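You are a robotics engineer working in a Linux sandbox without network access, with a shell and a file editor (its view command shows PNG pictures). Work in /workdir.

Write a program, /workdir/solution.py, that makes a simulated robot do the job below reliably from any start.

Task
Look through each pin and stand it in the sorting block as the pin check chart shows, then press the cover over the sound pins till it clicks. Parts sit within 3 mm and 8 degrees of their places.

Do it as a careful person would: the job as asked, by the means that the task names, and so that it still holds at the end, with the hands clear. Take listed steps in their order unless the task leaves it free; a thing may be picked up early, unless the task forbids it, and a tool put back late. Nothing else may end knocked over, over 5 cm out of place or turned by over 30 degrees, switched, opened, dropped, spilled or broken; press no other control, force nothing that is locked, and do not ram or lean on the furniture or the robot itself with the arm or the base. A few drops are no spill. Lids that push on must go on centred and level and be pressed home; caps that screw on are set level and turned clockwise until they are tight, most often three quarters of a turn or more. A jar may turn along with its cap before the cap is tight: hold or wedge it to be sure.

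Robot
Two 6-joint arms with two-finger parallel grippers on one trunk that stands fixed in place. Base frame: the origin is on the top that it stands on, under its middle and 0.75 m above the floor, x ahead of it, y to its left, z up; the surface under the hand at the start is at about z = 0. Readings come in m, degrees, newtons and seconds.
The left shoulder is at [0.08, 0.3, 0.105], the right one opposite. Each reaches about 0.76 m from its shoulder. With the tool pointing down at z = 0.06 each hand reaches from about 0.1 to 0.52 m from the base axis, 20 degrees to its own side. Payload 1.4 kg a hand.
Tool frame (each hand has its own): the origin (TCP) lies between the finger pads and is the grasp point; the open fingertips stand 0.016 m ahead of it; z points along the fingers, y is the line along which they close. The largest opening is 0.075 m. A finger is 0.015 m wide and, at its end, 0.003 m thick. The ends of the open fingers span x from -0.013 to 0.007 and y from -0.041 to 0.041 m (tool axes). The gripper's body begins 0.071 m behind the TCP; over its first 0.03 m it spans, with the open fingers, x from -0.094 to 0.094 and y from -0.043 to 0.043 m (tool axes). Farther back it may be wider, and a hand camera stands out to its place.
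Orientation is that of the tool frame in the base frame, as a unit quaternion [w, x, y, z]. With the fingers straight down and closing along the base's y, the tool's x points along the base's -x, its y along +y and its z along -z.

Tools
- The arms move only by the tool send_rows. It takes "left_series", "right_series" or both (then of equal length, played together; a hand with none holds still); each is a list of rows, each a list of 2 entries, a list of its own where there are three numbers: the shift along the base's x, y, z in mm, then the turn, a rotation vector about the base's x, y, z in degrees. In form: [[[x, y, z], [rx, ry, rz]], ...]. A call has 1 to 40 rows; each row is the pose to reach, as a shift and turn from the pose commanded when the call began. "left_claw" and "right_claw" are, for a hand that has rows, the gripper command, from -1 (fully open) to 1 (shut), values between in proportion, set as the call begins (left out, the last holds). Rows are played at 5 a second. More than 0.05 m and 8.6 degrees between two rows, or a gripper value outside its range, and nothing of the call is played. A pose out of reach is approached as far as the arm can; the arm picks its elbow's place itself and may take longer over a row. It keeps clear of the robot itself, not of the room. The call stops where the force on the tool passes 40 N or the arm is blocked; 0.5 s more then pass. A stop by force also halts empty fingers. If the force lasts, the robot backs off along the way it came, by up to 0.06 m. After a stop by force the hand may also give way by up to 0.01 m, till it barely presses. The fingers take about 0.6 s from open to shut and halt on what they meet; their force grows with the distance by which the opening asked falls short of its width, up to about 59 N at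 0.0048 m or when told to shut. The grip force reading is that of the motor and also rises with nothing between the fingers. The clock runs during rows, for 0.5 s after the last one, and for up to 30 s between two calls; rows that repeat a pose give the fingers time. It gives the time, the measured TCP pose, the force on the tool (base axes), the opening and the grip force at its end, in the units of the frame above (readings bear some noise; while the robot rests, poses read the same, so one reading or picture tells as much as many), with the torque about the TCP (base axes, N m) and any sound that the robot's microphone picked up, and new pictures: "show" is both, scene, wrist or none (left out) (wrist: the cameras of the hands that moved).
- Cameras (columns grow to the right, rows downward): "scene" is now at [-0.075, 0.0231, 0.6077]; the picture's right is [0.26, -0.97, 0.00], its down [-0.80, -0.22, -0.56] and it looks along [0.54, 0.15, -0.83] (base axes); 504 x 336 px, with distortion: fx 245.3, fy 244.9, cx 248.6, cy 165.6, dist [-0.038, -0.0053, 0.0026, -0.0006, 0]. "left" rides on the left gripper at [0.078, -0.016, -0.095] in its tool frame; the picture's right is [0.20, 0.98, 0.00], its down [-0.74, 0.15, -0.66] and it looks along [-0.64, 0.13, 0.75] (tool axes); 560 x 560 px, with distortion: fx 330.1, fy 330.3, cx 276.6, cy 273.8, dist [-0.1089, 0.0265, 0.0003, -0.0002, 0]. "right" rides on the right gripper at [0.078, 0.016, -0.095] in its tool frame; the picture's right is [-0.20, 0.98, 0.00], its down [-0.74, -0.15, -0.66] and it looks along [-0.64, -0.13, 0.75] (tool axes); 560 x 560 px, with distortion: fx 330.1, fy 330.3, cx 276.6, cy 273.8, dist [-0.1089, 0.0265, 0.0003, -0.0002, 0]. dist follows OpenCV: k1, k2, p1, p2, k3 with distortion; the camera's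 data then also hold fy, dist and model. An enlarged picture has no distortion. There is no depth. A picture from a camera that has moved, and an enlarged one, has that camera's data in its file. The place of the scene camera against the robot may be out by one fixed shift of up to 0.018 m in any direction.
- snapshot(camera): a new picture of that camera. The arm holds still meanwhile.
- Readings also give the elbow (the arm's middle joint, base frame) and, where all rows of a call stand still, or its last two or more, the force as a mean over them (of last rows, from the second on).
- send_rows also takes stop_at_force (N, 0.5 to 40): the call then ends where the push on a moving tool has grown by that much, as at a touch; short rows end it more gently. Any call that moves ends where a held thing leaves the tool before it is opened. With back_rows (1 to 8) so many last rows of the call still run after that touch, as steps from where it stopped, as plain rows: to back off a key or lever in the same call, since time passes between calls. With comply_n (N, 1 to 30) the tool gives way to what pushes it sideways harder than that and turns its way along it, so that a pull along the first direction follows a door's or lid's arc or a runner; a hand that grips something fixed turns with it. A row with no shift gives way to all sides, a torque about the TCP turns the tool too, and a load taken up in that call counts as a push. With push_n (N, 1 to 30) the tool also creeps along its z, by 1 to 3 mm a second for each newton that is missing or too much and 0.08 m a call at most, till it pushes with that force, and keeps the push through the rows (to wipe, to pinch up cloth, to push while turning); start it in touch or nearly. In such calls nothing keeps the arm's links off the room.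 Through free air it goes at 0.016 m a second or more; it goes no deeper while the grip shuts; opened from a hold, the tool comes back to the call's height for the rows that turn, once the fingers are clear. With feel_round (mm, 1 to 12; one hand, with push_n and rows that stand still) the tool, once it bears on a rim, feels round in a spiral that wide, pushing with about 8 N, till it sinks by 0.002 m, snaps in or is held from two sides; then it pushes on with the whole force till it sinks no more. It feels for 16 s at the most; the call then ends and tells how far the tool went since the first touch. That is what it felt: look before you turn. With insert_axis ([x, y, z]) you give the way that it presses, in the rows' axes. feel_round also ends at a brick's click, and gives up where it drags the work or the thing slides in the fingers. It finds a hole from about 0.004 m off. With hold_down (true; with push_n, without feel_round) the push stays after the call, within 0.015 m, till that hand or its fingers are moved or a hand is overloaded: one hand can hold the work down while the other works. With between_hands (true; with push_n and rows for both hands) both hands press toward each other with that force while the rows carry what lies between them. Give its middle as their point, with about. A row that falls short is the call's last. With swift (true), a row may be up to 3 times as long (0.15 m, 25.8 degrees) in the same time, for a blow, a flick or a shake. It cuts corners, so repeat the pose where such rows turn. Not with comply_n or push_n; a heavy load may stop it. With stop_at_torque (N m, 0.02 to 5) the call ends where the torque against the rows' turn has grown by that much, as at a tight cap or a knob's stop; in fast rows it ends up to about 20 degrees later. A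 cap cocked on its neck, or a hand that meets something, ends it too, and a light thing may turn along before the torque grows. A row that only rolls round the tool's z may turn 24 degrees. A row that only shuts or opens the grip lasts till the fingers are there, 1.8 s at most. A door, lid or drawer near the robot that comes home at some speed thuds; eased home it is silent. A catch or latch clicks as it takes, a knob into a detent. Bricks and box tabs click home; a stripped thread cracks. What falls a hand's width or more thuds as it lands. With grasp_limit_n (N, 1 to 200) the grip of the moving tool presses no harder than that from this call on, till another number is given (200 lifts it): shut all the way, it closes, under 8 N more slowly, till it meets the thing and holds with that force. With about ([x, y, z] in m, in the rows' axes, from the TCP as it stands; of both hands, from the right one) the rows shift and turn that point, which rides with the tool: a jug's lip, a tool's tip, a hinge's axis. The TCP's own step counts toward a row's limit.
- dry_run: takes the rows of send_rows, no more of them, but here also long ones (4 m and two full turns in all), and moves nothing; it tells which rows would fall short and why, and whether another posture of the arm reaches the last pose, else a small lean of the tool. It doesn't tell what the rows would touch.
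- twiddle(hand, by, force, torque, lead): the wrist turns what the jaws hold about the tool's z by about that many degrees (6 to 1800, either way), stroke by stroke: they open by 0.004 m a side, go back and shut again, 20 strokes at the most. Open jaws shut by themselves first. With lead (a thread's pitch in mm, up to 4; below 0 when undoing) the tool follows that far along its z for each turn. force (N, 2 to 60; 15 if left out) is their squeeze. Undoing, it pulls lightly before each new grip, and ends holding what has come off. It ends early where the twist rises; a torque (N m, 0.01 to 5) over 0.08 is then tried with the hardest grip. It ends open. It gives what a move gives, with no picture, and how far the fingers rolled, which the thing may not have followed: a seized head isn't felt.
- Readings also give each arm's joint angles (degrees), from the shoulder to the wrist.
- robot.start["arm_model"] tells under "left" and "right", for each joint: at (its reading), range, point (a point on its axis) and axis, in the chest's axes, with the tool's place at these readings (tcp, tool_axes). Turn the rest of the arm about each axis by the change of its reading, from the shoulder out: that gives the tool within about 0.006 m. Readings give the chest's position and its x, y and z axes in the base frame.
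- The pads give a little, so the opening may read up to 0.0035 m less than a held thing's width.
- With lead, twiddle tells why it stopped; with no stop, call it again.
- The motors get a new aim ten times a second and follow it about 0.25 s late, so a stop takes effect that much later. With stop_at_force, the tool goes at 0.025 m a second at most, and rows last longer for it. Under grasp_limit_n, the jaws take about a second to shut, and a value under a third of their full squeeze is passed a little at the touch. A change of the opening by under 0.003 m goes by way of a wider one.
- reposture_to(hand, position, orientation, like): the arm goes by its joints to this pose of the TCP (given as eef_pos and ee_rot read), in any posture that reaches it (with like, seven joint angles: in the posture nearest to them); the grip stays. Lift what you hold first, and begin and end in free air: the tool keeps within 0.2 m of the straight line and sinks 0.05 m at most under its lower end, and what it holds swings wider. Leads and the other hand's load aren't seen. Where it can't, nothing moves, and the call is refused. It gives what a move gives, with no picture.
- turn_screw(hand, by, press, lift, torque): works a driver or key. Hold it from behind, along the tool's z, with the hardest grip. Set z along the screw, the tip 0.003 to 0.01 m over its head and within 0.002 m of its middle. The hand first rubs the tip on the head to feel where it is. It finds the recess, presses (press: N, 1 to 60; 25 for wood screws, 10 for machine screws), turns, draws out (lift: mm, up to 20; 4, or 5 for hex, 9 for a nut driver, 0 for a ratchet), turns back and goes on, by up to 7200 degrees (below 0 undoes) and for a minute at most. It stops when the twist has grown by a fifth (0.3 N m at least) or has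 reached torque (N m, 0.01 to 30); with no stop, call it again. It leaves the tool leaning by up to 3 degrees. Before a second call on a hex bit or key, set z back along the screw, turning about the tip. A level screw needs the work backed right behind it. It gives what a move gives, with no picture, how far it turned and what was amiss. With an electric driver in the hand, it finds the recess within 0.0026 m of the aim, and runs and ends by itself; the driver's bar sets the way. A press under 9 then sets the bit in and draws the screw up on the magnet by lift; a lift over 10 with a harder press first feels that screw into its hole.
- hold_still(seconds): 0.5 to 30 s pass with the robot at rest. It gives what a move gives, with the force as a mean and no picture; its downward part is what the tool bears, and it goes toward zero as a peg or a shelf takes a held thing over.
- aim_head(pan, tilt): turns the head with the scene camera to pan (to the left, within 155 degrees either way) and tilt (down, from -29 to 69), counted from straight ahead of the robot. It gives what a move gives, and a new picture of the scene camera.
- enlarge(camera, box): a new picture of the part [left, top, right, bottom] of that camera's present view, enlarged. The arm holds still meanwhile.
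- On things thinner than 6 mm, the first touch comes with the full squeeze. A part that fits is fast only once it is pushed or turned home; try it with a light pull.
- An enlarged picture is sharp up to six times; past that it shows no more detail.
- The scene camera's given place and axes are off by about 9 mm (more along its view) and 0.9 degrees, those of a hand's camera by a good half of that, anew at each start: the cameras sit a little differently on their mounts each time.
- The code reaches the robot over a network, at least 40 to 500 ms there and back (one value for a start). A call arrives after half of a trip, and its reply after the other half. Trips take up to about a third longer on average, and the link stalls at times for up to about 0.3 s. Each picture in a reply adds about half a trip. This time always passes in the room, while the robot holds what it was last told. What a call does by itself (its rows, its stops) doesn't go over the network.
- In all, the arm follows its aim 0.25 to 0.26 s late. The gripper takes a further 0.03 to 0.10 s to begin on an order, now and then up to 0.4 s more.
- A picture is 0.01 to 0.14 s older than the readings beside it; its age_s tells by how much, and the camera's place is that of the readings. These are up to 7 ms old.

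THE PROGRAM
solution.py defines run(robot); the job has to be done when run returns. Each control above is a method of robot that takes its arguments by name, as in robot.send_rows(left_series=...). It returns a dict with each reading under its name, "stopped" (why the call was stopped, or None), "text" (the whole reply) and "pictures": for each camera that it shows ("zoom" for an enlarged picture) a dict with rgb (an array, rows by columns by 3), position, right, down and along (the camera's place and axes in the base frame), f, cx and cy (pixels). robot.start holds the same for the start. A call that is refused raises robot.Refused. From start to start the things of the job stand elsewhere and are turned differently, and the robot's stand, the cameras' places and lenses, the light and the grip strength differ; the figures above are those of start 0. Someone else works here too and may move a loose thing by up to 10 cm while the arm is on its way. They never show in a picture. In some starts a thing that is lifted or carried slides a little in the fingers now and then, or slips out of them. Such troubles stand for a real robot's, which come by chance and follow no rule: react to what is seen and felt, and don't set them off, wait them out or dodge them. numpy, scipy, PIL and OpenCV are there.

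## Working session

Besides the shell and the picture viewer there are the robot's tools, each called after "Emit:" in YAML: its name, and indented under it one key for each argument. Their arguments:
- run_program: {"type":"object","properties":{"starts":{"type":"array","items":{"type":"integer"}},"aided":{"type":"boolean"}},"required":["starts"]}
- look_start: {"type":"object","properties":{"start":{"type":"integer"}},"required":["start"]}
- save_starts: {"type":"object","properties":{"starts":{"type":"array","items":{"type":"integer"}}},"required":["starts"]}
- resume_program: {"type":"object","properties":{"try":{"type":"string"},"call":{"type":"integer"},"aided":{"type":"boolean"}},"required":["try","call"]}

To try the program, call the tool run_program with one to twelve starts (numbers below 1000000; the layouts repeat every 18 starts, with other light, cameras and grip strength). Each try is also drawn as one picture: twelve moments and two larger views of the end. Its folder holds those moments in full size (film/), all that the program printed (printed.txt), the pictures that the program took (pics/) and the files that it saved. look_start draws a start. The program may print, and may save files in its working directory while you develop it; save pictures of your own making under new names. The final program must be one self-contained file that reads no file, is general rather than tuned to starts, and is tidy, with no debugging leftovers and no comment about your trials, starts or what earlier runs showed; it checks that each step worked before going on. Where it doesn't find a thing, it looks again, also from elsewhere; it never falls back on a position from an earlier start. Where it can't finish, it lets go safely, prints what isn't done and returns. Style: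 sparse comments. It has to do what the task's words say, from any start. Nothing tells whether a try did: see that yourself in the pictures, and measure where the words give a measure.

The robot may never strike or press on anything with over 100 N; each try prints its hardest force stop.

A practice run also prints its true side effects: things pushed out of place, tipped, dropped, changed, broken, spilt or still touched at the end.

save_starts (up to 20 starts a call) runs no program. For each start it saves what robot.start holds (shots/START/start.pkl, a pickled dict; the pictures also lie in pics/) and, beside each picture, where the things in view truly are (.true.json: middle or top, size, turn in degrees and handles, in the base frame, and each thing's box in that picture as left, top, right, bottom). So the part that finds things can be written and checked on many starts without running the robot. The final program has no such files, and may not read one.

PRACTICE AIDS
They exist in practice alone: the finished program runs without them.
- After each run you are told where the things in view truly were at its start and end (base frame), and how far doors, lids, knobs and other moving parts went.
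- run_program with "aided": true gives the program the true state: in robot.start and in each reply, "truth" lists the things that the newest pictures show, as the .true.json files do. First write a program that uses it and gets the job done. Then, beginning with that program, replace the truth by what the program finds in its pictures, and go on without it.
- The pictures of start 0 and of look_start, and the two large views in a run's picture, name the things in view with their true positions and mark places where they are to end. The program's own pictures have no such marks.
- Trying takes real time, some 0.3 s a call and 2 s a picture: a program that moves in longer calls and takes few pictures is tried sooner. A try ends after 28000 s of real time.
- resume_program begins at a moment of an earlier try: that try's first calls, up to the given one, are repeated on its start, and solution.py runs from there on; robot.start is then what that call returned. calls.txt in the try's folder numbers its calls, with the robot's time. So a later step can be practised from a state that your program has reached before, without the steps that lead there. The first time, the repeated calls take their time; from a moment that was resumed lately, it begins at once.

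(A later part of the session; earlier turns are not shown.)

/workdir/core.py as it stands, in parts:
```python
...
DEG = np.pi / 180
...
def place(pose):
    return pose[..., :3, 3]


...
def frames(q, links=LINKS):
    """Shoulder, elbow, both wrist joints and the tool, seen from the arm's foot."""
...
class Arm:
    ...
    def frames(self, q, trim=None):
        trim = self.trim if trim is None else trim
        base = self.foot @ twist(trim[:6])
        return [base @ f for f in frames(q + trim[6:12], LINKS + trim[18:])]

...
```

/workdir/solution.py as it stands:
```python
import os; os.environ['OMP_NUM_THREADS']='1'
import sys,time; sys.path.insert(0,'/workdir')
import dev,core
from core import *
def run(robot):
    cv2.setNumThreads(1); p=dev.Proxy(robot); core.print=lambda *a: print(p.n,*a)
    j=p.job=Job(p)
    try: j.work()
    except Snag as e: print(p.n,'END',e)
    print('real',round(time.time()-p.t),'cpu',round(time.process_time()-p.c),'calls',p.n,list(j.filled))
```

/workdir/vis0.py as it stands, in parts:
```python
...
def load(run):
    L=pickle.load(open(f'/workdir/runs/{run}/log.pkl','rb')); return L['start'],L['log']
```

```bash
cd /workdir && cat src/50_room.py src/60_job.py
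```

```text
# ---------------------------------------------------------------- keeping clear

def box(pose, xs, ys, height, radius=0.0):
    """An obstacle standing on the table, with rounded edges."""
    middle = pose @ shift(np.mean(xs), np.mean(ys), -place(pose)[2])
    return middle, np.array([np.ptp(xs) / 2, np.ptp(ys) / 2, height]) - radius, radius


def post(x, y, radius, height):
    return box(shift(x, y), (-radius, radius), (-radius, radius), height, radius)


def clearance(arm, q, obstacles, width, load=None):
    """The least gap between the arm and the obstacles, the table or its own upper arm."""
    shoulder, elbow, pitch, wrist, tool = arm.frames(np.atleast_2d(q))
    balls = hand_balls(width, arm.side)
    if load is not None:
        balls = np.vstack([balls, load])
    fore = [place(elbow) + t * (place(pitch) - place(elbow)) for t in (0.25, 0.5, 0.75, 1)]
    points = np.concatenate([carry(tool, balls[:, :3]), np.stack(fore + [place(wrist)], 1)], 1)
    radii = np.r_[balls[:, 3], [0.042] * 5]
    own = carry(inv(shoulder), points[:, :-5])
    own[..., 2] -= np.clip(own[..., 2], 0, LINKS[0])
    gap = (norm(own, axis=-1) - radii[:-5]).min(1) - 0.04
    bulky = np.r_[balls[:, 2] < -0.02, [True] * 5]
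    gap = np.minimum(gap, (points[..., 2] - radii)[:, bulky].min(1))
    low, high = points.min(1) - 0.08, points.max(1) + 0.08
    for pose, half, radius in obstacles:
        extent = abs(pose[:3, :3]) @ (half + radius)
        near = ((place(pose) + extent > low) & (place(pose) - extent < high)).all(1)
        if near.any():
            beyond = abs(carry(inv(pose), points[near].reshape(-1, 3))) - half
            apart = norm(np.maximum(beyond, 0), axis=1) + np.minimum(beyond.max(1), 0)
            gap[near] = np.minimum(gap[near], (apart.reshape(-1, len(radii)) - radii).min(1) - radius)
    return gap


def headroom(arm, q, width, load=None):
    """Height of the lowest point of the hand and its load."""
    balls = hand_balls(width, arm.side)
    balls = balls if load is None else np.vstack([balls, load])
    return (carry(arm.tool(np.atleast_2d(q)), balls[:, :3])[..., 2] - balls[:, 3]).min(1)


def route(arm, goal, obstacles, width, load=None):
    """Joint angles leading to the goal through free air, or None."""
    start = arm.q_aim
    ends = np.array([start, goal])

    def gaps(q):
        return np.minimum(clearance(arm, q, obstacles, width, load), headroom(arm, q, width, load))

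    def safe(q):
        away = norm(place(arm.tool(q))[:, None] - place(arm.tool(ends)), axis=-1)
        needed = np.minimum((tight + 0.1 * np.maximum(away - 0.02, 0)).min(1), 0.02)
        return (gaps(q) >= needed) & (slack(q) >= min(DEG, slack(ends).min() - 0.1 * DEG))

    def free(*path):
        q = np.vstack([np.linspace(a, b, int(abs(b - a).max() / (2.5 * DEG)) + 4)
                       for a, b in zip(path, path[1:])])
        return all(safe(q[k::4]).all() for k in range(4))

    def raised(q, amount, fold):
        return np.clip(q - np.array([0, 1, fold, 0, 0, 0]) * amount * DEG,
                       LOW + 4 * DEG, HIGH - 4 * DEG)

    def outlets(end, other):
        """Postures that can be reached straight from one end, nearest to the other end first."""
        q = end + np.random.default_rng(0).normal(size=(400, 6)) * (20, 20, 20, 20, 12, 12) * DEG
        q = q[safe(q) & (slack(q) > 4 * DEG) & (gaps(q) > 0.025)]
        q = q[np.argsort(norm(q - end, axis=1) + norm(q - other, axis=1))[:60]]
        return list(itertools.islice((via for via in q if free(end, via)), 6))

    def options():
        yield []
        for amount, fold in itertools.product((8, 16, 28, 45), (0, 0.8, -0.5)):
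            first, last = raised(start, amount, fold), raised(goal, amount, fold)
            yield from ([(first + last) / 2], [first, last])
        pairs = list(itertools.product([start] + outlets(start, goal), [goal] + outlets(goal, start)))
        yield from ([first, last] for first, last in pairs)
        yield from ([first, np.r_[(first[0] + last[0]) / 2, PARKED[1:]], last] for first, last in pairs)
        yield from ([first, PARKED, last] for first, last in pairs)

    tight = np.minimum(gaps(ends) - 0.002, 0.02)
    return next((np.array(via + [goal]) for via in options() if free(start, *via, goal)), None)


# ---------------------------------------------------------------- the bench

class Bench:
    """What is known about the table, and moving about over it."""

    def __init__(self, robot):
        self.link = Link(robot)
        self.arms = [Arm(self.link, "left"), Arm(self.link, "right")]
        self.block = self.head = self.cover = self.bare = self.spots = None
        self.lying, self.bars, self.ghosts, self.filled = [], [], [], {}

    def obstacles(self, without=None):
        mast = np.mean([place(arm.base) for arm in self.arms], 0) - (0.06, 0, 0)
        things = [post(*mast[:2], 0.05, 0.7)]
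        for arm in self.arms:
            things += [box(arm.base, (-0.036, 0.036), (-0.1, 0.1), 0.004),
                       post(*place(arm.base)[:2], 0.038, 0.12), (arm.base, np.zeros(3), 0.058)]
        if self.block is None:
            return things
        things += [box(self.block, part[:2], part[2:], height)
                   for part, height in ((WHITE, TOP), (RED, TOP), (PLATE, 0.008))]
        things += [box(self.block, (0.24, 0.6), (-1, 1), 0.03),
                   box(self.block, (0.26, 0.6), (-1, 1), 0.33)]
        things += [post(*place(self.hole(index))[:2], RADIUS + 0.0005, TOP - DEPTH + pin.length + 0.002)
                   for index, pin in self.filled.items()]
        things += [box(pin.pose, (-pin.length / 2, pin.length / 2), (-RADIUS, RADIUS), 2 * RADIUS, 0.004)
                   for pin in self.lying if pin is not without]
        return things + self.clutter()

    def clutter(self):
        if self.cover is None:
            return self.bars
        return self.bars + [box(self.cover, (-x / 2, x / 2), (-y / 2, y / 2), z)
                            for x, y, z in (COVER, KNOB)]

    def hole(self, index):
        return self.block @ shift(*HOLES[index][1:], TOP)

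    def travel(self, arm, goal, opening=None, **options):
        width = max(arm.width, opening or 0)
        path = route(arm, goal, self.obstacles(), width, arm.load)
        if path is None:
            raise Snag(f"no free way for the {arm.name} arm")
        view = arm.follow(path, opening=opening, **options)
        if norm(place(arm.reading()) - place(arm.aim)) > 0.02:
            arm.aim = arm.reading()
            raise Snag(f"{arm.name} arm fell short")
        return view

    def park(self, but=None):
        for arm in self.arms:
            if arm is not but and abs(arm.q_aim - PARKED).max() > 2 * DEG:
                self.travel(arm, PARKED)

    def aim_head(self, pan, tilt):
        reply = self.link.call("aim_head", pan=float(pan), tilt=float(tilt))
        self.head = Camera(reply["pictures"]["scene"])

    def zoom(self, points):
        """An enlarged head picture that holds these points."""
        uv, size = self.head.pixels(points), np.array(self.head.rgb.shape[1::-1])
        low, high = np.clip(uv.min(0), 0, size), np.clip(uv.max(0), 0, size)
        half = np.round(size / 2 * max(((high - low) / size).max(), 1 / 6))
        middle = np.clip(np.round((low + high) / 2), half, size - half)
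        frame = [int(v) for v in np.r_[middle - half, middle + half]]
        reply = self.link.call("enlarge", camera="scene", box=frame)
        return Camera(reply["pictures"]["zoom"], self.head.pose)

    def sight_head(self, block):
        """The head camera's pose as measured on the block, or None."""
        camera = self.zoom(carry(block, corners((-0.09, 0.09), (-0.28, 0.13), [TOP])))
        camera.hide(self.standing(), 2)
        share, pose, _ = locate(camera, block, 3 * DEG, self.filled)
        return pose if share > 0.6 else None

    def standing(self):
        size = (-RADIUS, RADIUS)
        return [carry(self.hole(index), corners(size, size, (0, pin.length - DEPTH)))
                for index, pin in self.filled.items()]

    def find_block(self):
        for pan, tilt in ((0, 58), (-25, 58), (25, 58), (0, 45), (0, 68)):
            self.aim_head(pan, tilt)
            block = spot_block(self.head)
            if block is None:
                continue
            self.aim_head(np.arctan2(carry(block, MIDDLE)[1], 0.65) / DEG, 58)
            pose = self.sight_head(block)
            if pose is not None:
                moved = self.head.pose @ inv(pose) @ block
                self.block = flat(*place(moved)[:2], 0, heading(moved))
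                self.head.pose = self.block @ inv(block) @ pose
                return
        raise Snag("the sorting block was not found")

    def viewpoints(self, arm, point, distances, asides):
        """Free postures in which the hand's camera sees the point: steepness, distance, offset."""
        azimuth, tilt, distance, aside = grid(steps(-180, 165, 15) * DEG, steps(-25, 65, 15) * DEG,
                                              distances, asides)
        tools = lean_tool(azimuth, tilt)
        ahead = unit(vec(-0.33, 0.06 * arm.side + aside, 0.95)) * distance[:, None]
        tools[:, :3, 3] = point - carry(tools, (place(arm.lens) + ahead)[:, None])[:, 0]
        q, steep = arm.solve(tools), unit(place(tools @ arm.lens) - point)[:, 2]
        keep = (slack(q) > 7 * DEG) & (steep > 0.42) & ((aside == 0) | (distance > 0.25))
        if keep.any():
            keep[keep] = ((headroom(arm, q[keep], 0.075) > point[2] + 0.08)
                          & (clearance(arm, q[keep], self.obstacles(), 0.075) > 0.04))
        return q[keep], steep[keep], distance[keep], aside[keep]

    def calibrate(self, arm):
        """Show the block to the hand's camera from the places that tell most about the arm."""
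        q, steep, distance, aside = self.viewpoints(arm, carry(self.block, MIDDLE),
                                                    (0.2, 0.26, 0.33, 0.42), (-0.3, 0, 0.3))
        if not len(q):
            raise Snag(f"the {arm.name} arm cannot get at the block")
        far = distance[:, None] / 0.25
        noise = np.c_[np.tile(0.0006 + 0.0007 * far**2, 3), np.tile(0.2 * DEG * far, 3)]
        effect = np.stack([untwist(inv(arm.eye(q)) @ arm.eye(q, arm.trim + 0.01 * d)) * 100 / noise
                           for d in np.diag(TRIM)], -1)
        gain, known = effect.swapaxes(1, 2) @ effect, np.eye(len(TRIM))
        fresh, order = np.ones(len(q), bool), steep - 2 * distance - abs(aside)
        for _ in range(12):
            pick = np.argmax(np.where(fresh, order, -np.inf))
            fresh[pick] = False
            camera = self.travel(arm, q[pick], look=True)
            span = (12 if not arm.sightings else 6 if len(arm.sightings) < 4 else 3) * DEG
            share, pose, spread = locate(camera, self.block, span)
            if share > 0.7:
                arm.calibrate(pose, spread)
                known = known + gain[pick]
                order = np.linalg.slogdet(known + gain)[1] - 0.5 * norm(q - q[pick], axis=1)
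            if len(arm.sightings) >= 8:
                return
        if len(arm.sightings) < 5:
            raise Snag(f"the {arm.name} hand's camera does not find the block")

    def tiles(self):
        return [self.zoom(carry(self.block, corners((-0.2, 0.24), ys, [0.0])))
                for ys in ((-0.09, 0.40), (-0.54, -0.05))]

    def area(self, cell):
        x, y, _ = place(self.block)
        return steps(x - 0.22, x + 0.235, cell), steps(y - 0.66, y + 0.54, cell)

    def find_clutter(self, cameras):
        """The cover, by its green handle, and any long brown bar."""
        xs, ys = self.area(0.0015)
        knobs, bars = [], []
        for camera in cameras:
            knobs += footprints(camera, knob_green, KNOB[2] - 0.019, KNOB[2] - 0.003, xs, ys)
            bars += footprints(camera, brown, 0.002, 0.028, xs, ys)
        self.bars = [box(pose, (-length / 2, length / 2), (-width / 2, width / 2), 0.033)
                     for pose, length, width in bars if length > 0.08 and width < 0.06]
        for pose, length, _ in sorted(knobs, key=lambda knob: -knob[1] * knob[2])[:3]:
            if not 0.02 < length < 0.06:
                continue
            if length < 0.04 or self.cover is None or norm(place(pose) - place(self.cover)) > 0.008:
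                self.cover = self.sight_cover(pose, self.cover)
            return

    def sight_cover(self, pose, otherwise=None):
        camera = self.zoom(carry(pose, corners((-0.1, 0.1), (-0.05, 0.05), (0, KNOB[2]))))
        xs, ys = (steps(-0.06, 0.06, 0.0005) + middle for middle in place(pose)[:2])
        knobs = footprints(camera, knob_green, KNOB[2] - 0.019, KNOB[2] - 0.003, xs, ys)
        return next((pose for pose, length, _ in knobs if 0.036 < length < 0.055), otherwise)

    def mask(self, camera):
        """Hide the known things, so that only the mat and the loose pins are left."""
        things = [carry(pose, corners((-x, x), (-y, y), (0, z))) for pose, (x, y, z), _ in self.clutter()]
        for arm in self.arms:
            things += [carry(arm.base, corners((-0.036, 0.036), (-0.1, 0.1), [-0.1])),
                       carry(arm.base, corners((-0.036, 0.036), (-0.036, 0.036), (-0.1, 0))),
                       carry(arm.frames(arm.q)[0], corners((-0.035, 0.035), (-0.045, 0.045), (-0.03, 0.25)))]
        camera.hide(things + self.standing(), 3)

    def pins_in(self, camera, xs, ys):
        """The pins in a picture; those that are only partly in sight come last."""
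        pins = []
        for pose in find_pins(camera, xs, ys):
            x, y, _ = carry(inv(self.block), place(pose))
            if x > 0.215 or (PLATE[0] < x < PLATE[1] and PLATE[2] < y < PLATE[3]):
                continue
            pin = measure_pin(camera, pose)
            _, seen = camera.colours(carry(pose, plane(steps(-0.03, 0.03, 0.003), steps(-0.006, 0.006, 0.003), 0)))
            pins.append((seen.mean() if pin else 0.0, pin or Pin(pose)))
        return pins

    def block_masked(self, camera):
        camera.hide([carry(self.block, corners(part[:2], part[2:], (0, height)))
                     for part, height in ((PLATE, 0.008), (WHITE, TOP), (RED, TOP))], 2)
        return camera

    def survey(self):
        """Bring the picture of the table up to date with the head camera."""
        self.check_holes()
        cameras = [self.block_masked(camera) for camera in self.tiles()]
        self.find_clutter(cameras)
        found, (xs, ys) = [], self.area(0.003)
        mat = np.zeros((len(xs), len(ys)), bool)
        for camera in cameras:
            self.mask(camera)
            found += self.pins_in(camera, *self.area(0.0015))
            rgb, seen = camera.colours(plane(xs, ys, 0))
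            mat |= seen & (tint(rgb) < min(0.6 * np.median(tint(rgb)[seen]), -0.2))
        room = cv2.distanceTransform(np.pad(mat, 1).astype(np.uint8), cv2.DIST_L2, 3)[1:-1, 1:-1] * 0.003
        self.spots = vec(xs[:, None], ys[None], room)[::6, ::6].reshape(-1, 3)
        before, self.lying = self.lying, [pin for pin in self.lying if pin.sure]
        for quality, pin in sorted(found, key=lambda item: -item[0]):
            if not pin.near(self.lying, 0.025) and not pin.near(self.ghosts, 0.015):
                pin.failures = max(getattr(pin.near(before), "failures", 0), 0.5 * (quality < 0.9))
                self.lying.append(pin)

    def glance(self, camera, middle, reach):
        """Take in the pins that a hand's camera shows around this point."""
        self.mask(self.block_masked(camera))
        xs, ys = (steps(-reach, reach, 0.0015) + value for value in middle[:2])
        seen = []
        for quality, pin in self.pins_in(camera, xs, ys):
            if quality > 0.8:
                old = pin.near(self.lying, 0.025)
                if old is None:
                    self.lying.append(pin)
                else:
                    old.pose, old.length, old.rusty = pin.pose, pin.length, pin.rusty
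                seen.append(old or pin)
                seen[-1].sure = True
        return seen

    def scan(self, distance):
        """Search the table with the hand cameras, first where the head sees least."""
        self.ghosts = []
        xs, ys = self.area(0.003)
        points = vec(*grid(np.linspace(xs[0] + 0.06, xs[-1] - 0.06, 3), steps(ys[0] + 0.08, ys[-1] - 0.08, 0.15)), 0)
        hidden = [min(norm(point - place(arm.base)) for arm in self.arms) for point in points]
        count = len(self.lying)
        for point in points[np.argsort(hidden)]:
            arm = self.arms[int(point[1] < 0)]
            q, steep, _, _ = self.viewpoints(arm, point, [distance], [0])
            if len(q):
                self.park(but=arm)
                self.glance(self.travel(arm, q[np.argmax(steep - 0.1 * norm(q - arm.q, axis=1))], look=True), point, 0.15)
            if count < len(self.lying) >= len(HOLES) - len(self.filled):
                return

    def check_holes(self):
        """Forget pins that do not stand where they were put."""
        camera = self.zoom(carry(self.block, corners((-0.07, 0.07), (-0.25, 0.1), (0, 0.06))))
        self.bare = self.bare or camera
        for index in list(self.filled):
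            points = carry(self.hole(index), corners([0], steps(-0.004, 0.004, 0.002),
                                                     steps(0.012, self.filled[index].length - DEPTH, 0.002)))
            change = np.log((camera.colours(points)[0] + 20) / (self.bare.colours(points)[0] + 20))
            if abs(change).max(1).mean() < 0.12:
                print(f"hole {index} is still empty")
                del self.filled[index]
```

```bash
cd /workdir && cat src/70_pins.py src/80_cover.py; cat dev.py
```

```text
# ---------------------------------------------------------------- the pins

FAIR, AJAR, OPEN, WIDE = 0.25, 0.023, 0.03, 0.04
Pickup = namedtuple("Pickup", "score arm pin by_end tool grip opening")


def grasp(tilt, along):
    """The tool in a lying pin's frame, its lowest fingertip corner on the table that far along."""
    return shift(along, 0, -RADIUS - 0.0007) @ lean_tool(0, tilt) @ shift(-0.006 * np.sign(tilt), 0, -0.016)


def end_grasp(pin, tilt=-31 * DEG):
    """By one end and from behind, so that the pin can be stood up and looked through."""
    return grasp(tilt, pin.length / 2 - 0.008)


def ease(arm, q, obstacles, width, load=None):
    """How comfortable postures are: 1 is ample, under FAIR is not to be used."""
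    merit = slack(q) / (10 * DEG)
    able = merit > FAIR
    if able.any():
        merit[able] = np.minimum(merit[able], clearance(arm, q[able], obstacles, width, load) / 0.008)
    return np.minimum(merit, 1 + 0.05 * merit)


class Sorter(Bench):
    """Takes up the pins, looks through them and stands them in the block."""

    def __init__(self, robot):
        super().__init__(robot)
        self.carried = None

    def table_ease(self, arm, tools, opening, without=None):
        obstacles = self.obstacles(without)
        merit = ease(arm, arm.solve(tools), obstacles, opening)
        for height in (0.02, 0.045):
            able = merit > FAIR
            if able.any():
                over = ease(arm, arm.above(tools[able], height), obstacles, opening)
                merit[able] = np.where(over > FAIR, merit[able], 0)
        return merit

    def pickups(self, arm, pin, by_end, leans=(0,)):
        """Ways to take the pin, best first. Askew jaws turn the pin into line as they shut."""
        if by_end:
            choices = [-32, -29], [0], [pin.length / 2 - 0.008]
        else:
            choices = [-34, -26, -15, -1, 15, 30, 45], [0, -18, 18, -35, 35], [0, -0.01, 0.01]
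        end, lean, tilt, skew, along = grid([0, 180], leans, *choices)
        opening = OPEN if by_end or any(leans) else WIDE
        tools = (pin.pose @ turn(Z, end * DEG) @ flat(along, 0, abs(lean) * DEG * opening / 2, skew * DEG)
                 @ turn(X, lean * DEG) @ grasp(tilt * DEG, 0))
        merit, grips = self.table_ease(arm, tools, opening), grasp(tilt * DEG, along)
        score = merit - 0.012 * abs(skew) - 0.05 * abs(lean)
        score -= 0.003 * tilt if by_end else 0.002 * abs(tilt) + 10 * abs(along)
        ways = [Pickup(score[k], arm, pin, by_end, tools[k], grips[k], opening)
                for k in np.argsort(-score) if merit[k] > FAIR]
        return ways if ways or by_end or any(leans) else self.pickups(arm, pin, False, (-10, 10))

    def berth(self, arm, pin, grip):
        """A free hole for the pin: its index, the pin's pose at the rim and the depth to go in."""
        free = [k for k, hole in enumerate(HOLES) if hole[0] == pin.kind and k not in self.filled]
        obstacles, best = self.obstacles(without=pin), (-np.inf, None)
        upright = turn(Z, steps(0, 350, 10) * DEG) @ turn(Y, -90 * DEG) @ shift(pin.length / 2)
        for index in free:
            stands = self.hole(index) @ upright
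            stands = stands[ease(arm, arm.solve(shift(z=0.036) @ stands @ grip), obstacles, AJAR) > FAIR]
            for depth in (0.015, 0.011, 0.007) if len(stands) else ():
                merit = ease(arm, arm.solve(shift(z=-depth - 0.002) @ stands @ grip), obstacles, AJAR)
                _, x, y = HOLES[index]
                score = merit.max() + 60 * depth + 40 * x + 2 * y * arm.side
                if merit.max() > FAIR and score > best[0]:
                    best = score, (index, stands[merit.argmax()], depth)
        return best[1]

    def takers(self, pin):
        return [arm for arm in self.arms if self.berth(arm, pin, end_grasp(pin))]

    def staging(self, arm, pin, grip, takers):
        """Where to lay the pin so that one of the takers gets it by an end: merit and pose."""
        spots = self.spots[self.spots[:, 2] > 0.04][::2]
        poses = flat(spots[:, :1], spots[:, 1:2], RADIUS, steps(0, 340, 20) * DEG).reshape(-1, 4, 4)
        best = 0.0, None
        for taker, end in itertools.product(takers or [None], (0, np.pi)):
            pairs = [(arm, poses @ grip)] + [(taker, poses @ turn(Z, end) @ end_grasp(pin))] * bool(taker)
            rough = np.min([slack(who.solve(tools)) for who, tools in pairs], 0)
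            some = np.argsort(-rough)[:160:2]
            merit = np.min([self.table_ease(who, tools[some], OPEN, pin) for who, tools in pairs], 0)
            if len(some) and merit.max() > max(best[0], FAIR):
                best = merit.max(), poses[some[merit.argmax()]]
        return best

    def choose(self):
        """The next pickup: by an end if it can be, else to lay the pin somewhere better."""
        if all(k in self.filled for k, hole in enumerate(HOLES) if hole[0] == "sound"):
            for pin in self.lying:
                pin.blocked = True
        takers = {kind: self.takers(pin) for kind, pin in {p.kind: p for p in self.lying}.items()}
        for limit, by_end in itertools.product((0.4, 1.4, 2.4, 4.4), (True, False)):
            options = [self.pickups(arm, pin, by_end) for pin in self.lying for arm in self.arms
                       if pin.failures < limit and takers[pin.kind] and (arm in takers[pin.kind] or not by_end)]
            for ways in sorted(filter(None, options), key=lambda ways: -ways[0].score):
                for way in ways[:4]:
                    if by_end or self.staging(way.arm, way.pin, way.grip, takers[way.pin.kind])[0] > 0.5:
                        return way
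        return None

    def touch_down(self, arm, tool):
        """Lower the fingertips till they rest lightly on the table."""
        for depth in (0.0035, 0.007, 0.011):
            arm.steer(arm.solve(shift(z=-depth) @ tool))
            height = place(arm.tool())[2] - place(tool)[2]
            if height > 0.007:
                raise Snag("something is under the fingers")
            if height + depth > 0.003:
                break
        arm.follow([arm.q + arm.strain(arm.q, (0, 0, -1.5))])

    def pick(self, plan):
        arm, pin = plan.arm, plan.pin
        camera = self.travel(arm, arm.above(plan.tool), opening=plan.opening, look=True)
        if pin not in self.glance(camera, place(pin.pose), 0.1):
            self.lying.remove(pin)
            self.ghosts.append(pin)
            raise Snag("the pin is not where it was seen")
        way = next((way for way in self.pickups(arm, pin, plan.by_end)
                    if norm(spin(inv(plan.tool) @ way.tool)) < 22 * DEG), None)
        if way is None:
            raise Snag("the pin cannot be taken as it lies")
        arm.steer(arm.above(way.tool, 0.025))
        self.touch_down(arm, way.tool)
        resting = arm.q
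        arm.grip(0)
        if not self.holds(arm):
            arm.grip(way.opening)
            raise Snag("the fingers missed the pin")
        tool = way.grip @ inv(way.tool) @ arm.tool()
        tilt = np.arctan2(tool[0, 2], -tool[2, 2])
        grip = grasp(tilt, carry(tool, (0.006 * np.sign(tilt), 0, 0.016))[0])
        if abs(way.tool[2, 1]) < 3 * DEG:
            arm.touches.append(resting)
            arm.refit()
        self.lying.remove(pin)
        self.carried = arm, pin
        arm.take(inv(grip), pin.balls, 0.35)
        arm.steer(arm.above(way.tool), look=True)

    @staticmethod
    def holds(arm):
        return 0.008 < arm.width < 0.014

    def check_grip(self, arm):
        if not self.holds(arm):
            raise Snag("the pin has left the fingers")

    def let_go(self, arm, opening):
        arm.grip(opening)
        arm.take()
        self.carried = None

    def lay_down(self, arm, pin):
        grip = inv(arm.held)
        pose = self.staging(arm, pin, grip, self.takers(pin))[1]
        pose = self.staging(arm, pin, grip, [])[1] if pose is None else pose
        if pose is None:
            raise Snag("no room to lay the pin down")
        self.travel(arm, arm.above(pose @ grip, 0.035))
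        self.check_grip(arm)
        self.touch_down(arm, pose @ grip)
        self.let_go(arm, OPEN)
        pin.pose, pin.sure = pose, True
        self.lying.append(pin)
        arm.steer(arm.above(pose @ grip), 0.6)

    def lookouts(self, arm):
        """Poses in which the held pin points at the head, with plain mat behind it; best first."""
        head, spots = place(self.head.pose), self.spots[self.spots[:, 2] > 0.018][::3]
        which, height, roll = grid(np.arange(len(spots)), (0.1, 0.13, 0.17), steps(0, 340, 20) * DEG)
        behind = spots[which] * (1, 1, 0)
        sight = unit(head - behind)
        poses = (shift(*(behind + sight * (height / sight[:, 2])[:, None]).T)
                 @ turn(Z, np.arctan2(sight[:, 1], sight[:, 0])) @ turn(Y, -np.arcsin(sight[:, 2]))
                 @ turn(X, roll))
        q = arm.solve(poses @ inv(arm.held))
        cost = norm(q - arm.q, axis=1) * 0.5 + 5 * norm(place(poses) - head, axis=1) + 8 * height
        some = np.argsort(np.where(slack(q) > 14 * DEG, cost, np.inf))[:min(400, (slack(q) > 14 * DEG).sum())]
        if not len(some):
            return []
        joints = np.stack([place(frame) for frame in arm.frames(q[some])[:4]], 1)
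        limbs = np.linspace(joints[:, :-1], joints[:, 1:], 8, axis=1).reshape(len(some), -1, 3)
        aside = norm(np.cross(limbs - head, sight[some, None]), axis=-1).min(1)
        good = ((aside > 0.075) & (headroom(arm, q[some], 0.012, arm.load) > 0.035)
                & (clearance(arm, q[some], self.obstacles(), 0.012, arm.load) > 0.03))
        return poses[some[good]]

    def look_through(self, arm, pin):
        poses = self.lookouts(arm)
        if not len(poses):
            raise Snag("no place to look through the pin")
        self.travel(arm, arm.solve(poses[0] @ inv(arm.held)))
        for pitch, yaw in ((0, 0), (4, 0), (-4, 0), (0, 4), (0, -4), (8, 0), (-8, 0)):
            self.check_grip(arm)
            arm.steer(arm.solve(poses[0] @ turn(Y, pitch * DEG) @ turn(Z, yaw * DEG) @ inv(arm.held)))
            end = arm.tool() @ arm.held @ shift(pin.length / 2)
            blocked = read_bore(self.zoom(place(end)[None]), end)
            if blocked is not None:
                pin.blocked = blocked
                return
        raise Snag("the bore could not be seen")

    def sight_block(self, arm, camera, pin):
        """What the hand's camera makes of the arm's error here, as a move in the room."""
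        size = (-RADIUS - 0.001, RADIUS + 0.001)
        camera.hide(self.standing() + [carry(arm.tool() @ arm.held, corners((-0.026, 0.026), size, size))], 3)
        share, pose, spread = fit_pose(camera, self.block, camera.pose, doubt(0.003, 0.7), self.filled, (8, 6, 4, 2))
        if share < 0.55:
            return np.eye(4)
        arm.calibrate(pose, spread)
        return pose @ inv(arm.eye(arm.q))

    def stand(self, arm, pin, index, pose, depth):
        camera = self.travel(arm, arm.solve(shift(z=0.036) @ pose @ inv(arm.held)), look=True)
        self.check_grip(arm)
        pose, held = inv(self.sight_block(arm, camera, pin)) @ pose, arm.held

        def tool(height, aside):
            return shift(z=height) @ pose @ shift(0, *aside) @ inv(held)

        def tip():
            return carry(inv(pose) @ arm.tool() @ held, (-pin.length / 2, 0, 0)) + (pin.length / 2, 0, 0)

        for aside in 0.0015 * np.array([(0, 0), (0, 0), (0, 1), (0, -1), (1, 0), (-1, 0),
                                        (0, 2.5), (0, -2.5), (2, 0), (-2, 0)]):
            for _ in range(3):
                arm.steer(arm.solve(tool(0.004, aside)), look=_ == 0)
                if norm(tip()[1:] - aside) < 0.0009:
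                    break
            self.check_grip(arm)
            arm.steer(arm.solve(tool(-0.006, aside)), 0.15)
            if tip()[0] > -0.0015:
                continue
            arm.steer(arm.solve(tool(-depth, aside)), 0.15)
            if tip()[0] < -0.6 * depth:
                self.let_go(arm, AJAR)
                self.filled[index] = pin
                arm.steer(arm.solve(tool(0.036, aside)))
                return
        arm.steer(arm.solve(tool(0.036, (0, 0))))
        raise Snag("the pin did not go into its hole")

    def move_pin(self, plan):
        arm, pin = plan.arm, plan.pin
        pin.failures += 1
        self.pick(plan)
        if plan.by_end:
            self.look_through(arm, pin)
            berth = self.berth(arm, pin, inv(arm.held))
            if berth:
                return self.stand(arm, pin, *berth)
        self.lay_down(arm, pin)
        pin.failures -= 0.7

    def rest(self):
        """Put down what is still held and bring the arms out of the way."""
        if self.carried and self.holds(self.carried[0]):
            self.lay_down(*self.carried)
        elif self.carried:
            self.let_go(self.carried[0], OPEN)
        self.park()

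    def sort(self):
        searches = [0.24, 0.3, 0.2, 0.24]
        for _ in range(90):
            try:
                self.rest()
                self.survey()
                if len(self.filled) == len(HOLES):
                    return
                plan = self.choose()
                if plan:
                    self.move_pin(plan)
                elif searches:
                    self.scan(searches.pop(0))
                else:
                    break
            except Snag as snag:
                print(snag)
        raise Snag(f"{len(HOLES) - len(self.filled)} pins are not sorted")


# ---------------------------------------------------------------- the cover

SEAT, LIFT = 0.006, 0.07
COVER_BALLS = np.c_[corners(steps(-0.074, 0.074, 0.0148), steps(-0.026, 0.026, 0.013), [0.01]),
                    np.full(55, 0.01)]


class Job(Sorter):
    """Sorts the pins, then presses the cover over the white block."""

    def measure_cover(self, guess):
        """The cover's pose near this guess as the head sees it, or None."""
        camera = self.zoom(carry(guess, corners((-0.1, 0.1), (-0.05, 0.05), (0, KNOB[2]))))
        for arm in self.arms:
            camera.hide([carry(arm.tool(), piece) for piece in arm.hand()], 3)
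        share, pose = max((fit_cover(camera, guess @ shift(*offset)) for offset in
                           0.004 * np.array([(0, 0), (1, 1), (1, -1), (-1, 1), (-1, -1)])),
                          key=lambda fit: fit[0] - 10 * norm(place(fit[1]) - place(guess)))
        return pose if share > 0.4 else None

    def cover_plan(self):
        """An arm, its grasp on the handle, the opening for that, and the way round to set it."""
        yaw, tilt, end = grid([0, 180, 90, -90], steps(-23, 49, 4), [90, -90])
        grips = turn(Z, yaw * DEG) @ shift(z=COVER[2] + 0.0037 + RADIUS) @ grasp(tilt * DEG, 0.003 * np.sign(tilt))
        goals, opening = self.block @ turn(Z, end * DEG), np.where(yaw % 180, 0.072, 0.045)
        cover, self.cover = self.cover, None
        obstacles, self.cover, plans = self.obstacles(), cover, []
        for arm in self.arms:
            merit = np.min([ease(arm, arm.solve(shift(z=z) @ pose @ grips), obstacles, 0.072)
                            for pose in (cover, goals) for z in (0, LIFT + 0.006)], 0)
            score = merit - 0.4 * (yaw % 180 > 0) - 0.004 * abs(tilt)
            plans += [(score[k], arm, grips[k], opening[k], goals[k]) for k in np.flatnonzero(merit > FAIR)]
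        if not plans:
            raise Snag("the cover is out of reach")
        return max(plans, key=lambda plan: plan[0])[1:]

    def take_cover(self, arm, grip, opening):
        self.travel(arm, arm.above(self.cover @ grip, 0.04), opening=opening)
        cover = self.measure_cover(self.cover)
        if cover is None:
            raise Snag("the cover is not where it was seen")
        for _ in range(2):
            arm.steer(arm.solve(cover @ grip))
        arm.grip(0)
        if abs(arm.width - (opening - 0.029)) > 0.006:
            raise Snag("the fingers missed the cover's handle")
        arm.take(inv(arm.tool()) @ cover, COVER_BALLS, 1.3)

    def move_cover(self, arm, pose, pace=0.3):
        if arm.width < 0.008:
            raise Snag("the cover has left the fingers")
        arm.steer(arm.solve(pose @ inv(arm.held)), pace)
        return arm.tool() @ arm.held

    def carry_cover(self, arm, pose):
        """Straight up, across, and down to the height of the block."""
        now = arm.tool() @ arm.held
        self.move_cover(arm, flat(*place(now)[:2], LIFT, heading(now)))
        over = flat(*place(pose)[:2], LIFT, heading(pose))
        arm.follow(arm.line(over @ inv(arm.held)) + arm.strain(arm.q, (0, 0, arm.weight)), 0.6)
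        self.move_cover(arm, over)

    def lower_cover(self, arm, goal):
        """Line the cover up over the block and let it down till it slips over."""
        def sight():
            seen = self.measure_cover(arm.tool() @ arm.held)
            if seen is None:
                raise Snag("the cover has shifted in the fingers")
            arm.held = inv(arm.tool()) @ seen

        sight()
        for x, y in 0.0015 * np.array([(0, 0), (0, 0), (0, 1), (0, -1), (1, 0), (-1, 0), (0, 0)]):
            aim = goal @ shift(x, y)
            for _ in range(5):
                self.move_cover(arm, aim @ shift(z=TOP + 0.005))
                sight()
                error = untwist(inv(aim) @ arm.tool() @ arm.held)
                if norm(error[:2]) < 0.001 and abs(error[5]) < 0.5 * DEG:
                    break
            for height in (TOP - 0.006, TOP - 0.014):
                if place(self.move_cover(arm, aim @ shift(z=height), 0.15))[2] > (TOP + height) / 2 + 0.001:
                    break
            else:
                self.move_cover(arm, aim @ shift(z=SEAT))
                return
        raise Snag("the cover does not slip over the block")

    def press_cover(self, arm):
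        for force in (6, 12, 18, 24, 30):
            if self.link.clicked:
                return
            arm.follow([arm.q + arm.strain(arm.q, (0, 0, -force))], 0.5, look=True)
        if not self.link.clicked:
            raise Snag("the cover did not click")

    def leave_cover(self, arm, opening):
        arm.follow([arm.q])
        arm.grip(opening)
        arm.take()
        arm.steer(arm.above(arm.tool()))

    def place_cover(self):
        self.find_clutter([self.block_masked(camera) for camera in self.tiles()])
        origin = self.cover = None if self.cover is None else self.measure_cover(self.cover)
        if origin is None:
            raise Snag("the cover was not found")
        arm, grip, opening, goal = self.cover_plan()
        try:
            self.take_cover(arm, grip, opening)
            self.carry_cover(arm, goal)
            self.link.clicked = False
            self.lower_cover(arm, goal)
            self.press_cover(arm)
            self.cover = goal @ shift(z=SEAT)
        except Snag:
            if arm.held is not None and arm.width > 0.008:
                self.carry_cover(arm, origin)
                self.move_cover(arm, origin @ shift(z=-0.003))
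            raise
        finally:
            self.leave_cover(arm, opening)

    def close(self):
        self.lying = []
        for _ in range(6):
            try:
                self.park()
                self.place_cover()
                break
            except Snag as snag:
                print(snag)
        else:
            raise Snag("the cover is not on")
        self.park()
        seen = self.measure_cover(self.cover)
        if seen is None or norm(place(seen) - place(self.cover)) > 0.005:
            raise Snag("the cover clicked, but is not seen in its place")

    def work(self):
        self.park()
        self.find_block()
        self.survey()
        for arm in self.arms:
            self.calibrate(arm)
            self.park()
        self.sort()
        self.close()
# development only: logging proxy, offline replay
import pickle, time, glob, cv2, numpy as np, os, traceback
def pack(r):
    r=dict(r); P={}
    for k,p in r.get('pictures',{}).items():
        p=dict(p); p['rgb']=cv2.imencode('.png',p['rgb'],[cv2.IMWRITE_PNG_COMPRESSION,1])[1]; P[k]=p
    r['pictures']=P; return r
def unpack(r):
    r=dict(r); r['pictures']={k:dict(p,rgb=cv2.imdecode(p['rgb'],1)) for k,p in r.get('pictures',{}).items()}; return r
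def snap(j):
    if j is None: return None
    return dict(block=j.block,head=None if j.head is None else j.head.pose,cover=j.cover,filled={k:(p.kind,p.length) for k,p in j.filled.items()},lying=[(p.pose,p.kind,p.sure,p.failures) for p in j.lying],carried=j.carried and (j.carried[0].name,j.carried[1].kind,j.carried[1].length),arms=[(a.trim,a.held,a.aim) for a in j.arms])
class Proxy:
    job=None
    def __init__(s,robot):
        s.robot=robot; s.start=robot.start; s.Refused=robot.Refused; s.f=open('log.pk','wb'); s.n=0; s.truth={}; s.t=time.time(); s.c=time.process_time()
        pickle.dump(pack(robot.start),s.f)
    def __getattr__(s,name):
        def f(**k):
            who=[x.name for x in traceback.extract_stack()[:-1] if x.filename.endswith('core.py') and x.name not in('call','play','follow','run','<lambda>','<listcomp>','work','sort','move_pin')]
            try: r=getattr(s.robot,name)(**k)
            except s.Refused as e:
                pickle.dump((name,k,who,str(e)),s.f); s.f.flush(); raise
            s.n+=1; s.last=r; pickle.dump((name,k,who,dict(pack(r),snap=snap(s.job))),s.f); s.f.flush()
            return {a:b for a,b in r.items() if a!='truth'}
        return f
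def find(run): return sorted(glob.glob('/workdir/runs/'+run+'*'))[0] if '/' not in run else run
def read(run):
    f=open(find(run)+'/log.pk','rb'); st=pickle.load(f); L=[]
    while True:
        try: L.append(pickle.load(f))
        except Exception: return st,L
class End(BaseException): pass
class Replay:
    class Refused(Exception): pass
    def __init__(s,run):
        st,s.L=read(run); s.start=unpack(st); s.n=0; s.last=s.start
    def __getattr__(s,name):
        def f(**k):
            if s.n>=len(s.L): raise End('log ended')
            nm,a,who,r=s.L[s.n]
            if nm!=name: raise End(f'diverged at {s.n}: {name} vs {nm} {who}')
            s.n+=1
            if isinstance(r,str): raise s.Refused(r)
            s.last=unpack(r); return s.last
        return f
```

```bash
cd /workdir && ls runs/017* && python3 -c "
import pickle,numpy as np
for r in ('017_start4','017_start15'):
    D=pickle.load(open('runs/'+r+'/dry.pk','rb'))
    print(len(D))
    for d in D[:3]:
        print(d[0],np.round(np.degrees(d[1][[0,-1]])),d[2][:900])
"
```

```text
runs/017_start15:
calls.txt
dry.pk
film
film.png
log.pk
pics
printed.txt
solution.py

runs/017_start4:
calls.txt
dry.pk
film
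film.png
log.pk
pics
printed.txt
solution.py
450
right [[  -4.  -35.    9.   24.    2.   -7.]
 [ -66.   40.  -12.   76.   37. -112.]] every row is in reach
right [[  -8.  -39.   13.   22.    1.    7.]
 [-131.  -15.   57.   44.   13.  107.]] right hand would fall short: row 16 (row 16: joint 4 at its end (1 is at the shoulder); short by 0.037 m and 258.0 degrees; another posture of the arm reaches the last pose)
right [[ -2. -35.   9.  24.  -1.  -2.]
 [-28.  41. -11.  77. -12. -32.]] every row is in reach
450
left [[ -3. -40.  13.  22.  -1.   3.]
 [-41. -33.  61.  45. -18.  45.]] every row is in reach
left [[   5.  -37.   12.   21.   -2.   -7.]
 [  77.    9.   44.   28.  -29. -110.]] left hand would fall short: row 39, 40 (row 39: joint 4 at its end (1 is at the shoulder); short by 0.008 m and 248.0 degrees; another posture of the arm reaches the last pose)
left [[ -4. -37.  11.  23.  -1.  -2.]
 [-68.  15.  31.  61.  -9. -29.]] every row is in reach
```

```bash
cd /workdir && cat runs/017_start4/solution.py | sed -n 1,80p; python3 -c "
import pickle,numpy as np,re,collections
C=collections.Counter()
for r in ('017_start4','017_start15'):
    D=pickle.load(open('runs/'+r+'/dry.pk','rb'))
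    for d in D:
        m=re.search(r'\(row (\d+): ([^;]*)',d[2])
        C[re.sub(r'\d','#',m.group(2)) if m else d[2][:40]]+=1
print(C)
"
```

```text
import os; os.environ['OMP_NUM_THREADS']='1'
import sys,time,pickle; sys.path.insert(0,'/workdir')
import dev,core
from core import *
def run(robot):
    cv2.setNumThreads(1); p=dev.Proxy(robot); j=p.job=Job(p)
    j.park(); j.find_block()
    for pan,tilt in ((-120,35),(-70,35),(-30,35),(30,35),(70,35),(120,35)): j.aim_head(pan,tilt)
    j.aim_head(0,58)
    rng=np.random.default_rng(int(place(j.block)[1]>0)); out=[]
    arm=j.arms[int(place(j.block)[1]>0)]; arm.grip(0.03); blk,j.block=j.block,None; obs=j.obstacles()
    n=40000
    r,th=rng.uniform(.07,.42,n),rng.uniform(-125,125,n)*DEG
    up=rng.random(n)<.35
    T=shift(.06+r*np.cos(th),.3*arm.side+r*np.sin(th),np.where(up,rng.uniform(.04,.16,n),rng.uniform(.01,.06,n)))@lean_tool(rng.uniform(-np.pi,np.pi,n),np.where(up,rng.uniform(20,75,n),rng.uniform(-36,46,n))*DEG)
    q=arm.solve(T); q=q[slack(q)>3*DEG][:6000]; c=clearance(arm,q,obs,.03); q=q[(c>-.02)&(c<.03)&(headroom(arm,q,.03)>-.01)]
    for g in q[:450]:
        mid=g-np.array([0,5,30,-5,0,0])*DEG; mid=np.clip(mid,LOW+3*DEG,HIGH-3*DEG)
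        path=np.vstack([np.linspace(arm.q_aim,mid,17)[1:],np.linspace(mid,g,25)[1:]])
        try: t=robot.dry_run(**arm.encode(arm.foot@frames(path)[-1]))['text']
        except robot.Refused as e: t='REF '+str(e)
        out.append((arm.name,path,t))
    pickle.dump(out,open('dry.pk','wb'))
    # resync test
    g=np.array([91,-3,60,51,-27,-62])*DEG*np.array([-arm.side,1,1,1,-arm.side,-arm.side]); j.block=None
    mid=g-np.array([0,10,25,-10,0,0])*DEG
    arm.follow([mid]); arm.follow([g+np.array([0,-12,6,6,0,0])*DEG],.4); print([l for l in j.link.state['text'].split('\n') if 'reach' in l])
    a=arm.reading(); arm.aim=a; arm.play(np.array([a]*3)); print('hold',(place(arm.reading())-place(a))*1000)
    arm.follow([mid]); print('lag mid',(arm.q_aim-arm.q)/DEG); arm.follow([PARKED]); print('lag',(arm.q_aim-arm.q)/DEG)
    P=arm.foot@frames(PARKED)[-1]
    r=j.link.call('reposture_to',hand=arm.name,position=place(P).tolist(),orientation=np.roll(Rotation.from_matrix(P[:3,:3]).as_quat(),1).tolist()); arm.aim=P
    print('lag after',(arm.q_aim-arm.q)/DEG,r['stopped'],r['time'],[l for l in r['text'].split('\n') if not re.match('(left|right)_|chest|head|time',l)])
    arm.play(np.array([P]*3)); print('lag hold',(arm.q_aim-arm.q)/DEG)
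    arm.follow([mid]); print('lag mid',(arm.q_aim-arm.q)/DEG); arm.follow([PARKED]); print('lag',(arm.q_aim-arm.q)/DEG)
Counter({'every row is in reach': 559, "the arm would meet the robot's body": 308, 'joint # at its end (# is at the shoulder)': 29, 'joint #, # at its end (# is at the shoulder)': 2, "the arm can't take that pose from this posture": 2})
```

```bash
cd /workdir && cat > tmp/selfc.py <<'E'
import sys; sys.path.insert(0,'/workdir')
import pickle,re,numpy as np
from core import *
def load():
    free,hit=[],[]
    for r in ('017_start4','017_start15'):
        for name,path,t in pickle.load(open('runs/'+r+'/dry.pk','rb')):
            side=1 if name=='left' else -1
            m=re.search(r'short: row ([\d, ]+).*?\(row (\d+): ([^;]*)',t)
            if not m: free+=[(side,q) for q in path[::-2][:14]]; continue
            k=int(m.group(2))-1
            free+=[(side,q) for q in path[:k][::-2][:10]]
            if 'body' in m.group(3): hit.append((side,path[k],path[k-1],t))
    return free,hit
if __name__=='__main__':
    free,hit=load()
    for s,q,q0,t in hit[::12]: print(s,np.round(q/DEG),np.round(place(frames(q)[-1])*1000),t[30:200])
E
python3 tmp/selfc.py
```

```text
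-1 [115. -29.  21.  34. -22.  32.] [-99. 309. 188.] ow 14, 15, 16, 17, 18, 19, 20, 21, 22, 23, 24, 25, 26, 27, 28, 29, 30, 31, 32, 33, 34, 35, 36, 37, 38, 39, 40 (row 14: the arm would meet the robot's body; short by 0.014
-1 [-65. -43.  57.  70.   5.  73.] [ 94. -69. -45.] ow 34, 35, 36, 37, 38, 39, 40 (row 34: the arm would meet the robot's body; short by 0.004 m and 1.0 degrees; no clear posture reaches the last pose from here; it does wi
-1 [100. -15.   9.  63. -35.  88.] [  2. 323. 140.] ow 13, 14, 15, 16, 17, 18, 19, 20, 21, 22, 23, 24, 25, 26, 27, 28, 29, 30, 31, 32, 33, 34, 35, 36, 37, 38, 39, 40 (row 13: the arm would meet the robot's body; short by 0
-1 [  9. -40.  58.  67.  -1.  65.] [ 95.  53. -58.] ow 37, 38, 39, 40 (row 37: the arm would meet the robot's body; short by 0.009 m and 1.0 degrees; no clear posture reaches the last pose from here; it does with the tool 
-1 [ 69. -59.  63.  31.  -6.   6.] [ 90. 197.   8.] ow 32, 33, 34, 35, 36, 37, 38, 39, 40 (row 32: the arm would meet the robot's body; short by 0.005 m and 1.0 degrees; no clear posture reaches the last pose from here; it
-1 [16.  2. 50. 68. 16. 23.] [ 54.  80. -71.] ow 39, 40 (row 39: the arm would meet the robot's body; short by 0.005 m and 1.0 degrees; no clear posture reaches the last pose from here)
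-1 [-29. -53.  53.  68.  55. -70.] [156.  42.  27.] ow 35, 36, 37, 38, 39, 40 (row 35: the arm would meet the robot's body; short by 0.01 m and 2.0 degrees; no clear posture reaches the last pose from here; it does with th
-1 [ 10. -41.  63.  67.  31. -96.] [ 95.  64. -76.] ow 37, 38, 39, 40 (row 37: the arm would meet the robot's body; short by 0.008 m and 1.0 degrees; no clear posture reaches the last pose from here; it does with the tool 
-1 [ -32.  -39.   56.   68.   -6. -112.] [  91. -123.  -44.] ow 38, 39, 40 (row 38: the arm would meet the robot's body; short by 0.003 m and 0.0 degrees; no clear posture reaches the last pose from here; it does with the tool turn
-1 [111.  24. -38.  81. -25. 108.] [-135.  439.  140.] ow 15, 16, 17, 18, 19, 20, 21, 22, 23, 24, 25, 26, 27, 28, 29, 30, 31, 32, 33, 34, 35, 36, 37, 38, 39, 40 (row 15: the arm would meet the robot's body; short by 0.006 m a
-1 [-0. -9. 58. 65. 20. 35.] [ 59.  79. -72.] ow 39, 40 (row 39: the arm would meet the robot's body; short by 0.006 m and 1.0 degrees; no clear posture reaches the last pose from here)
-1 [ 63.  -3.  46.  69.  -8. -17.] [ 79.  72. -63.] ow 37, 38, 39, 40 (row 37: the arm would meet the robot's body; short by 0.008 m and 1.0 degrees; no clear posture reaches the last pose from here; it does with the tool 
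-1 [120. -35.  30.  43. -30.  46.] [-87. 264. 130.] ow 19, 20, 21, 22, 23, 24, 25, 26, 27, 28 (row 19: the arm would meet the robot's body; short by 0.007 m and 1.0 degrees; another posture of the arm reaches the last pose
-1 [-103.  -26.   61.   72.   28.   53.] [ 95. -78. -41.] ow 38, 39, 40 (row 38: the arm would meet the robot's body; short by 0.008 m and 1.0 degrees; no clear posture reaches the last pose from here; it does with the tool turn
1 [-114.   12.  -20.   58.   25.  -70.] [-150. -429.  162.] w 15, 16, 17, 18, 19, 20, 21, 22, 23, 24, 25, 26, 27, 28, 29, 30, 31, 32, 33, 34, 35, 36, 37, 38, 39, 40 (row 15: the arm would meet the robot's body; short by 0.025 m an
1 [  6. -49.  54.  65. -24.  48.] [127. -24. -25.] w 40 (row 40: the arm would meet the robot's body; short by 0.01 m and 2.0 degrees; no clear posture reaches the last pose from here; it does with the tool turned by [-9.
1 [ 12. -21.  45.  64.   0.  18.] [132.  44. -42.] w 38, 39, 40 (row 38: the arm would meet the robot's body; short by 0.008 m and 1.0 degrees; no clear posture reaches the last pose from here; it does with the tool turne
1 [102. -11.  47.  63.  -5. -25.] [  5. 126. -65.] w 40 (row 40: the arm would meet the robot's body; short by 0.003 m and 0.0 degrees; no clear posture reaches the last pose from here)
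1 [ 53. -41.  56.  72.   2. -73.] [ 89.  56. -47.] w 38, 39, 40 (row 38: the arm would meet the robot's body; short by 0.009 m and 2.0 degrees; no clear posture reaches the last pose from here; it does with the tool turne
1 [-94. -16.  26.  64. -10. 105.] [  -6. -277.   39.] w 25 (row 25: the arm would meet the robot's body; short by 0.006 m and 256.0 degrees; another posture of the arm reaches the last pose)
1 [-66. -31.  62.  57.   0.  97.] [  97. -106.  -89.] w 39, 40 (row 39: the arm would meet the robot's body; short by 0.01 m and 1.0 degrees; no clear posture reaches the last pose from here; it does with the tool turned by 
1 [-102.  -14.    7.   54.   -1.   60.] [ -36. -342.  153.] w 13, 14, 15, 16, 17, 18, 19, 20, 21, 22, 23, 24, 25, 26, 27, 28, 29, 30, 31, 32, 33, 34, 35, 36, 37, 38, 39, 40 (row 13: the arm would meet the robot's body; short by 0.
1 [ -66.  -35.   58.   67.    4. -102.] [  24. -130.  -66.] w 39, 40 (row 39: the arm would meet the robot's body; short by 0.008 m and 1.0 degrees; no clear posture reaches the last pose from here)
1 [-97. -45.  49.  83.  21. -91.] [  8. -99. -14.] w 37, 38, 39, 40 (row 37: the arm would meet the robot's body; short by 0.007 m and 1.0 degrees; no clear posture reaches the last pose from here)
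1 [-41. -53.  49.  69. -24.  45.] [  66. -111.    5.] w 38, 39, 40 (row 38: the arm would meet the robot's body; short by 0.004 m and 1.0 degrees; no clear posture reaches the last pose from here; it does with the tool turne
1 [ 80. -42.  57.  61.  -7.  46.] [ 10. 124. -53.] w 34, 35, 36, 37, 38, 39, 40 (row 34: the arm would meet the robot's body; short by 0.006 m and 1.0 degrees; no clear posture reaches the last pose from here)
```

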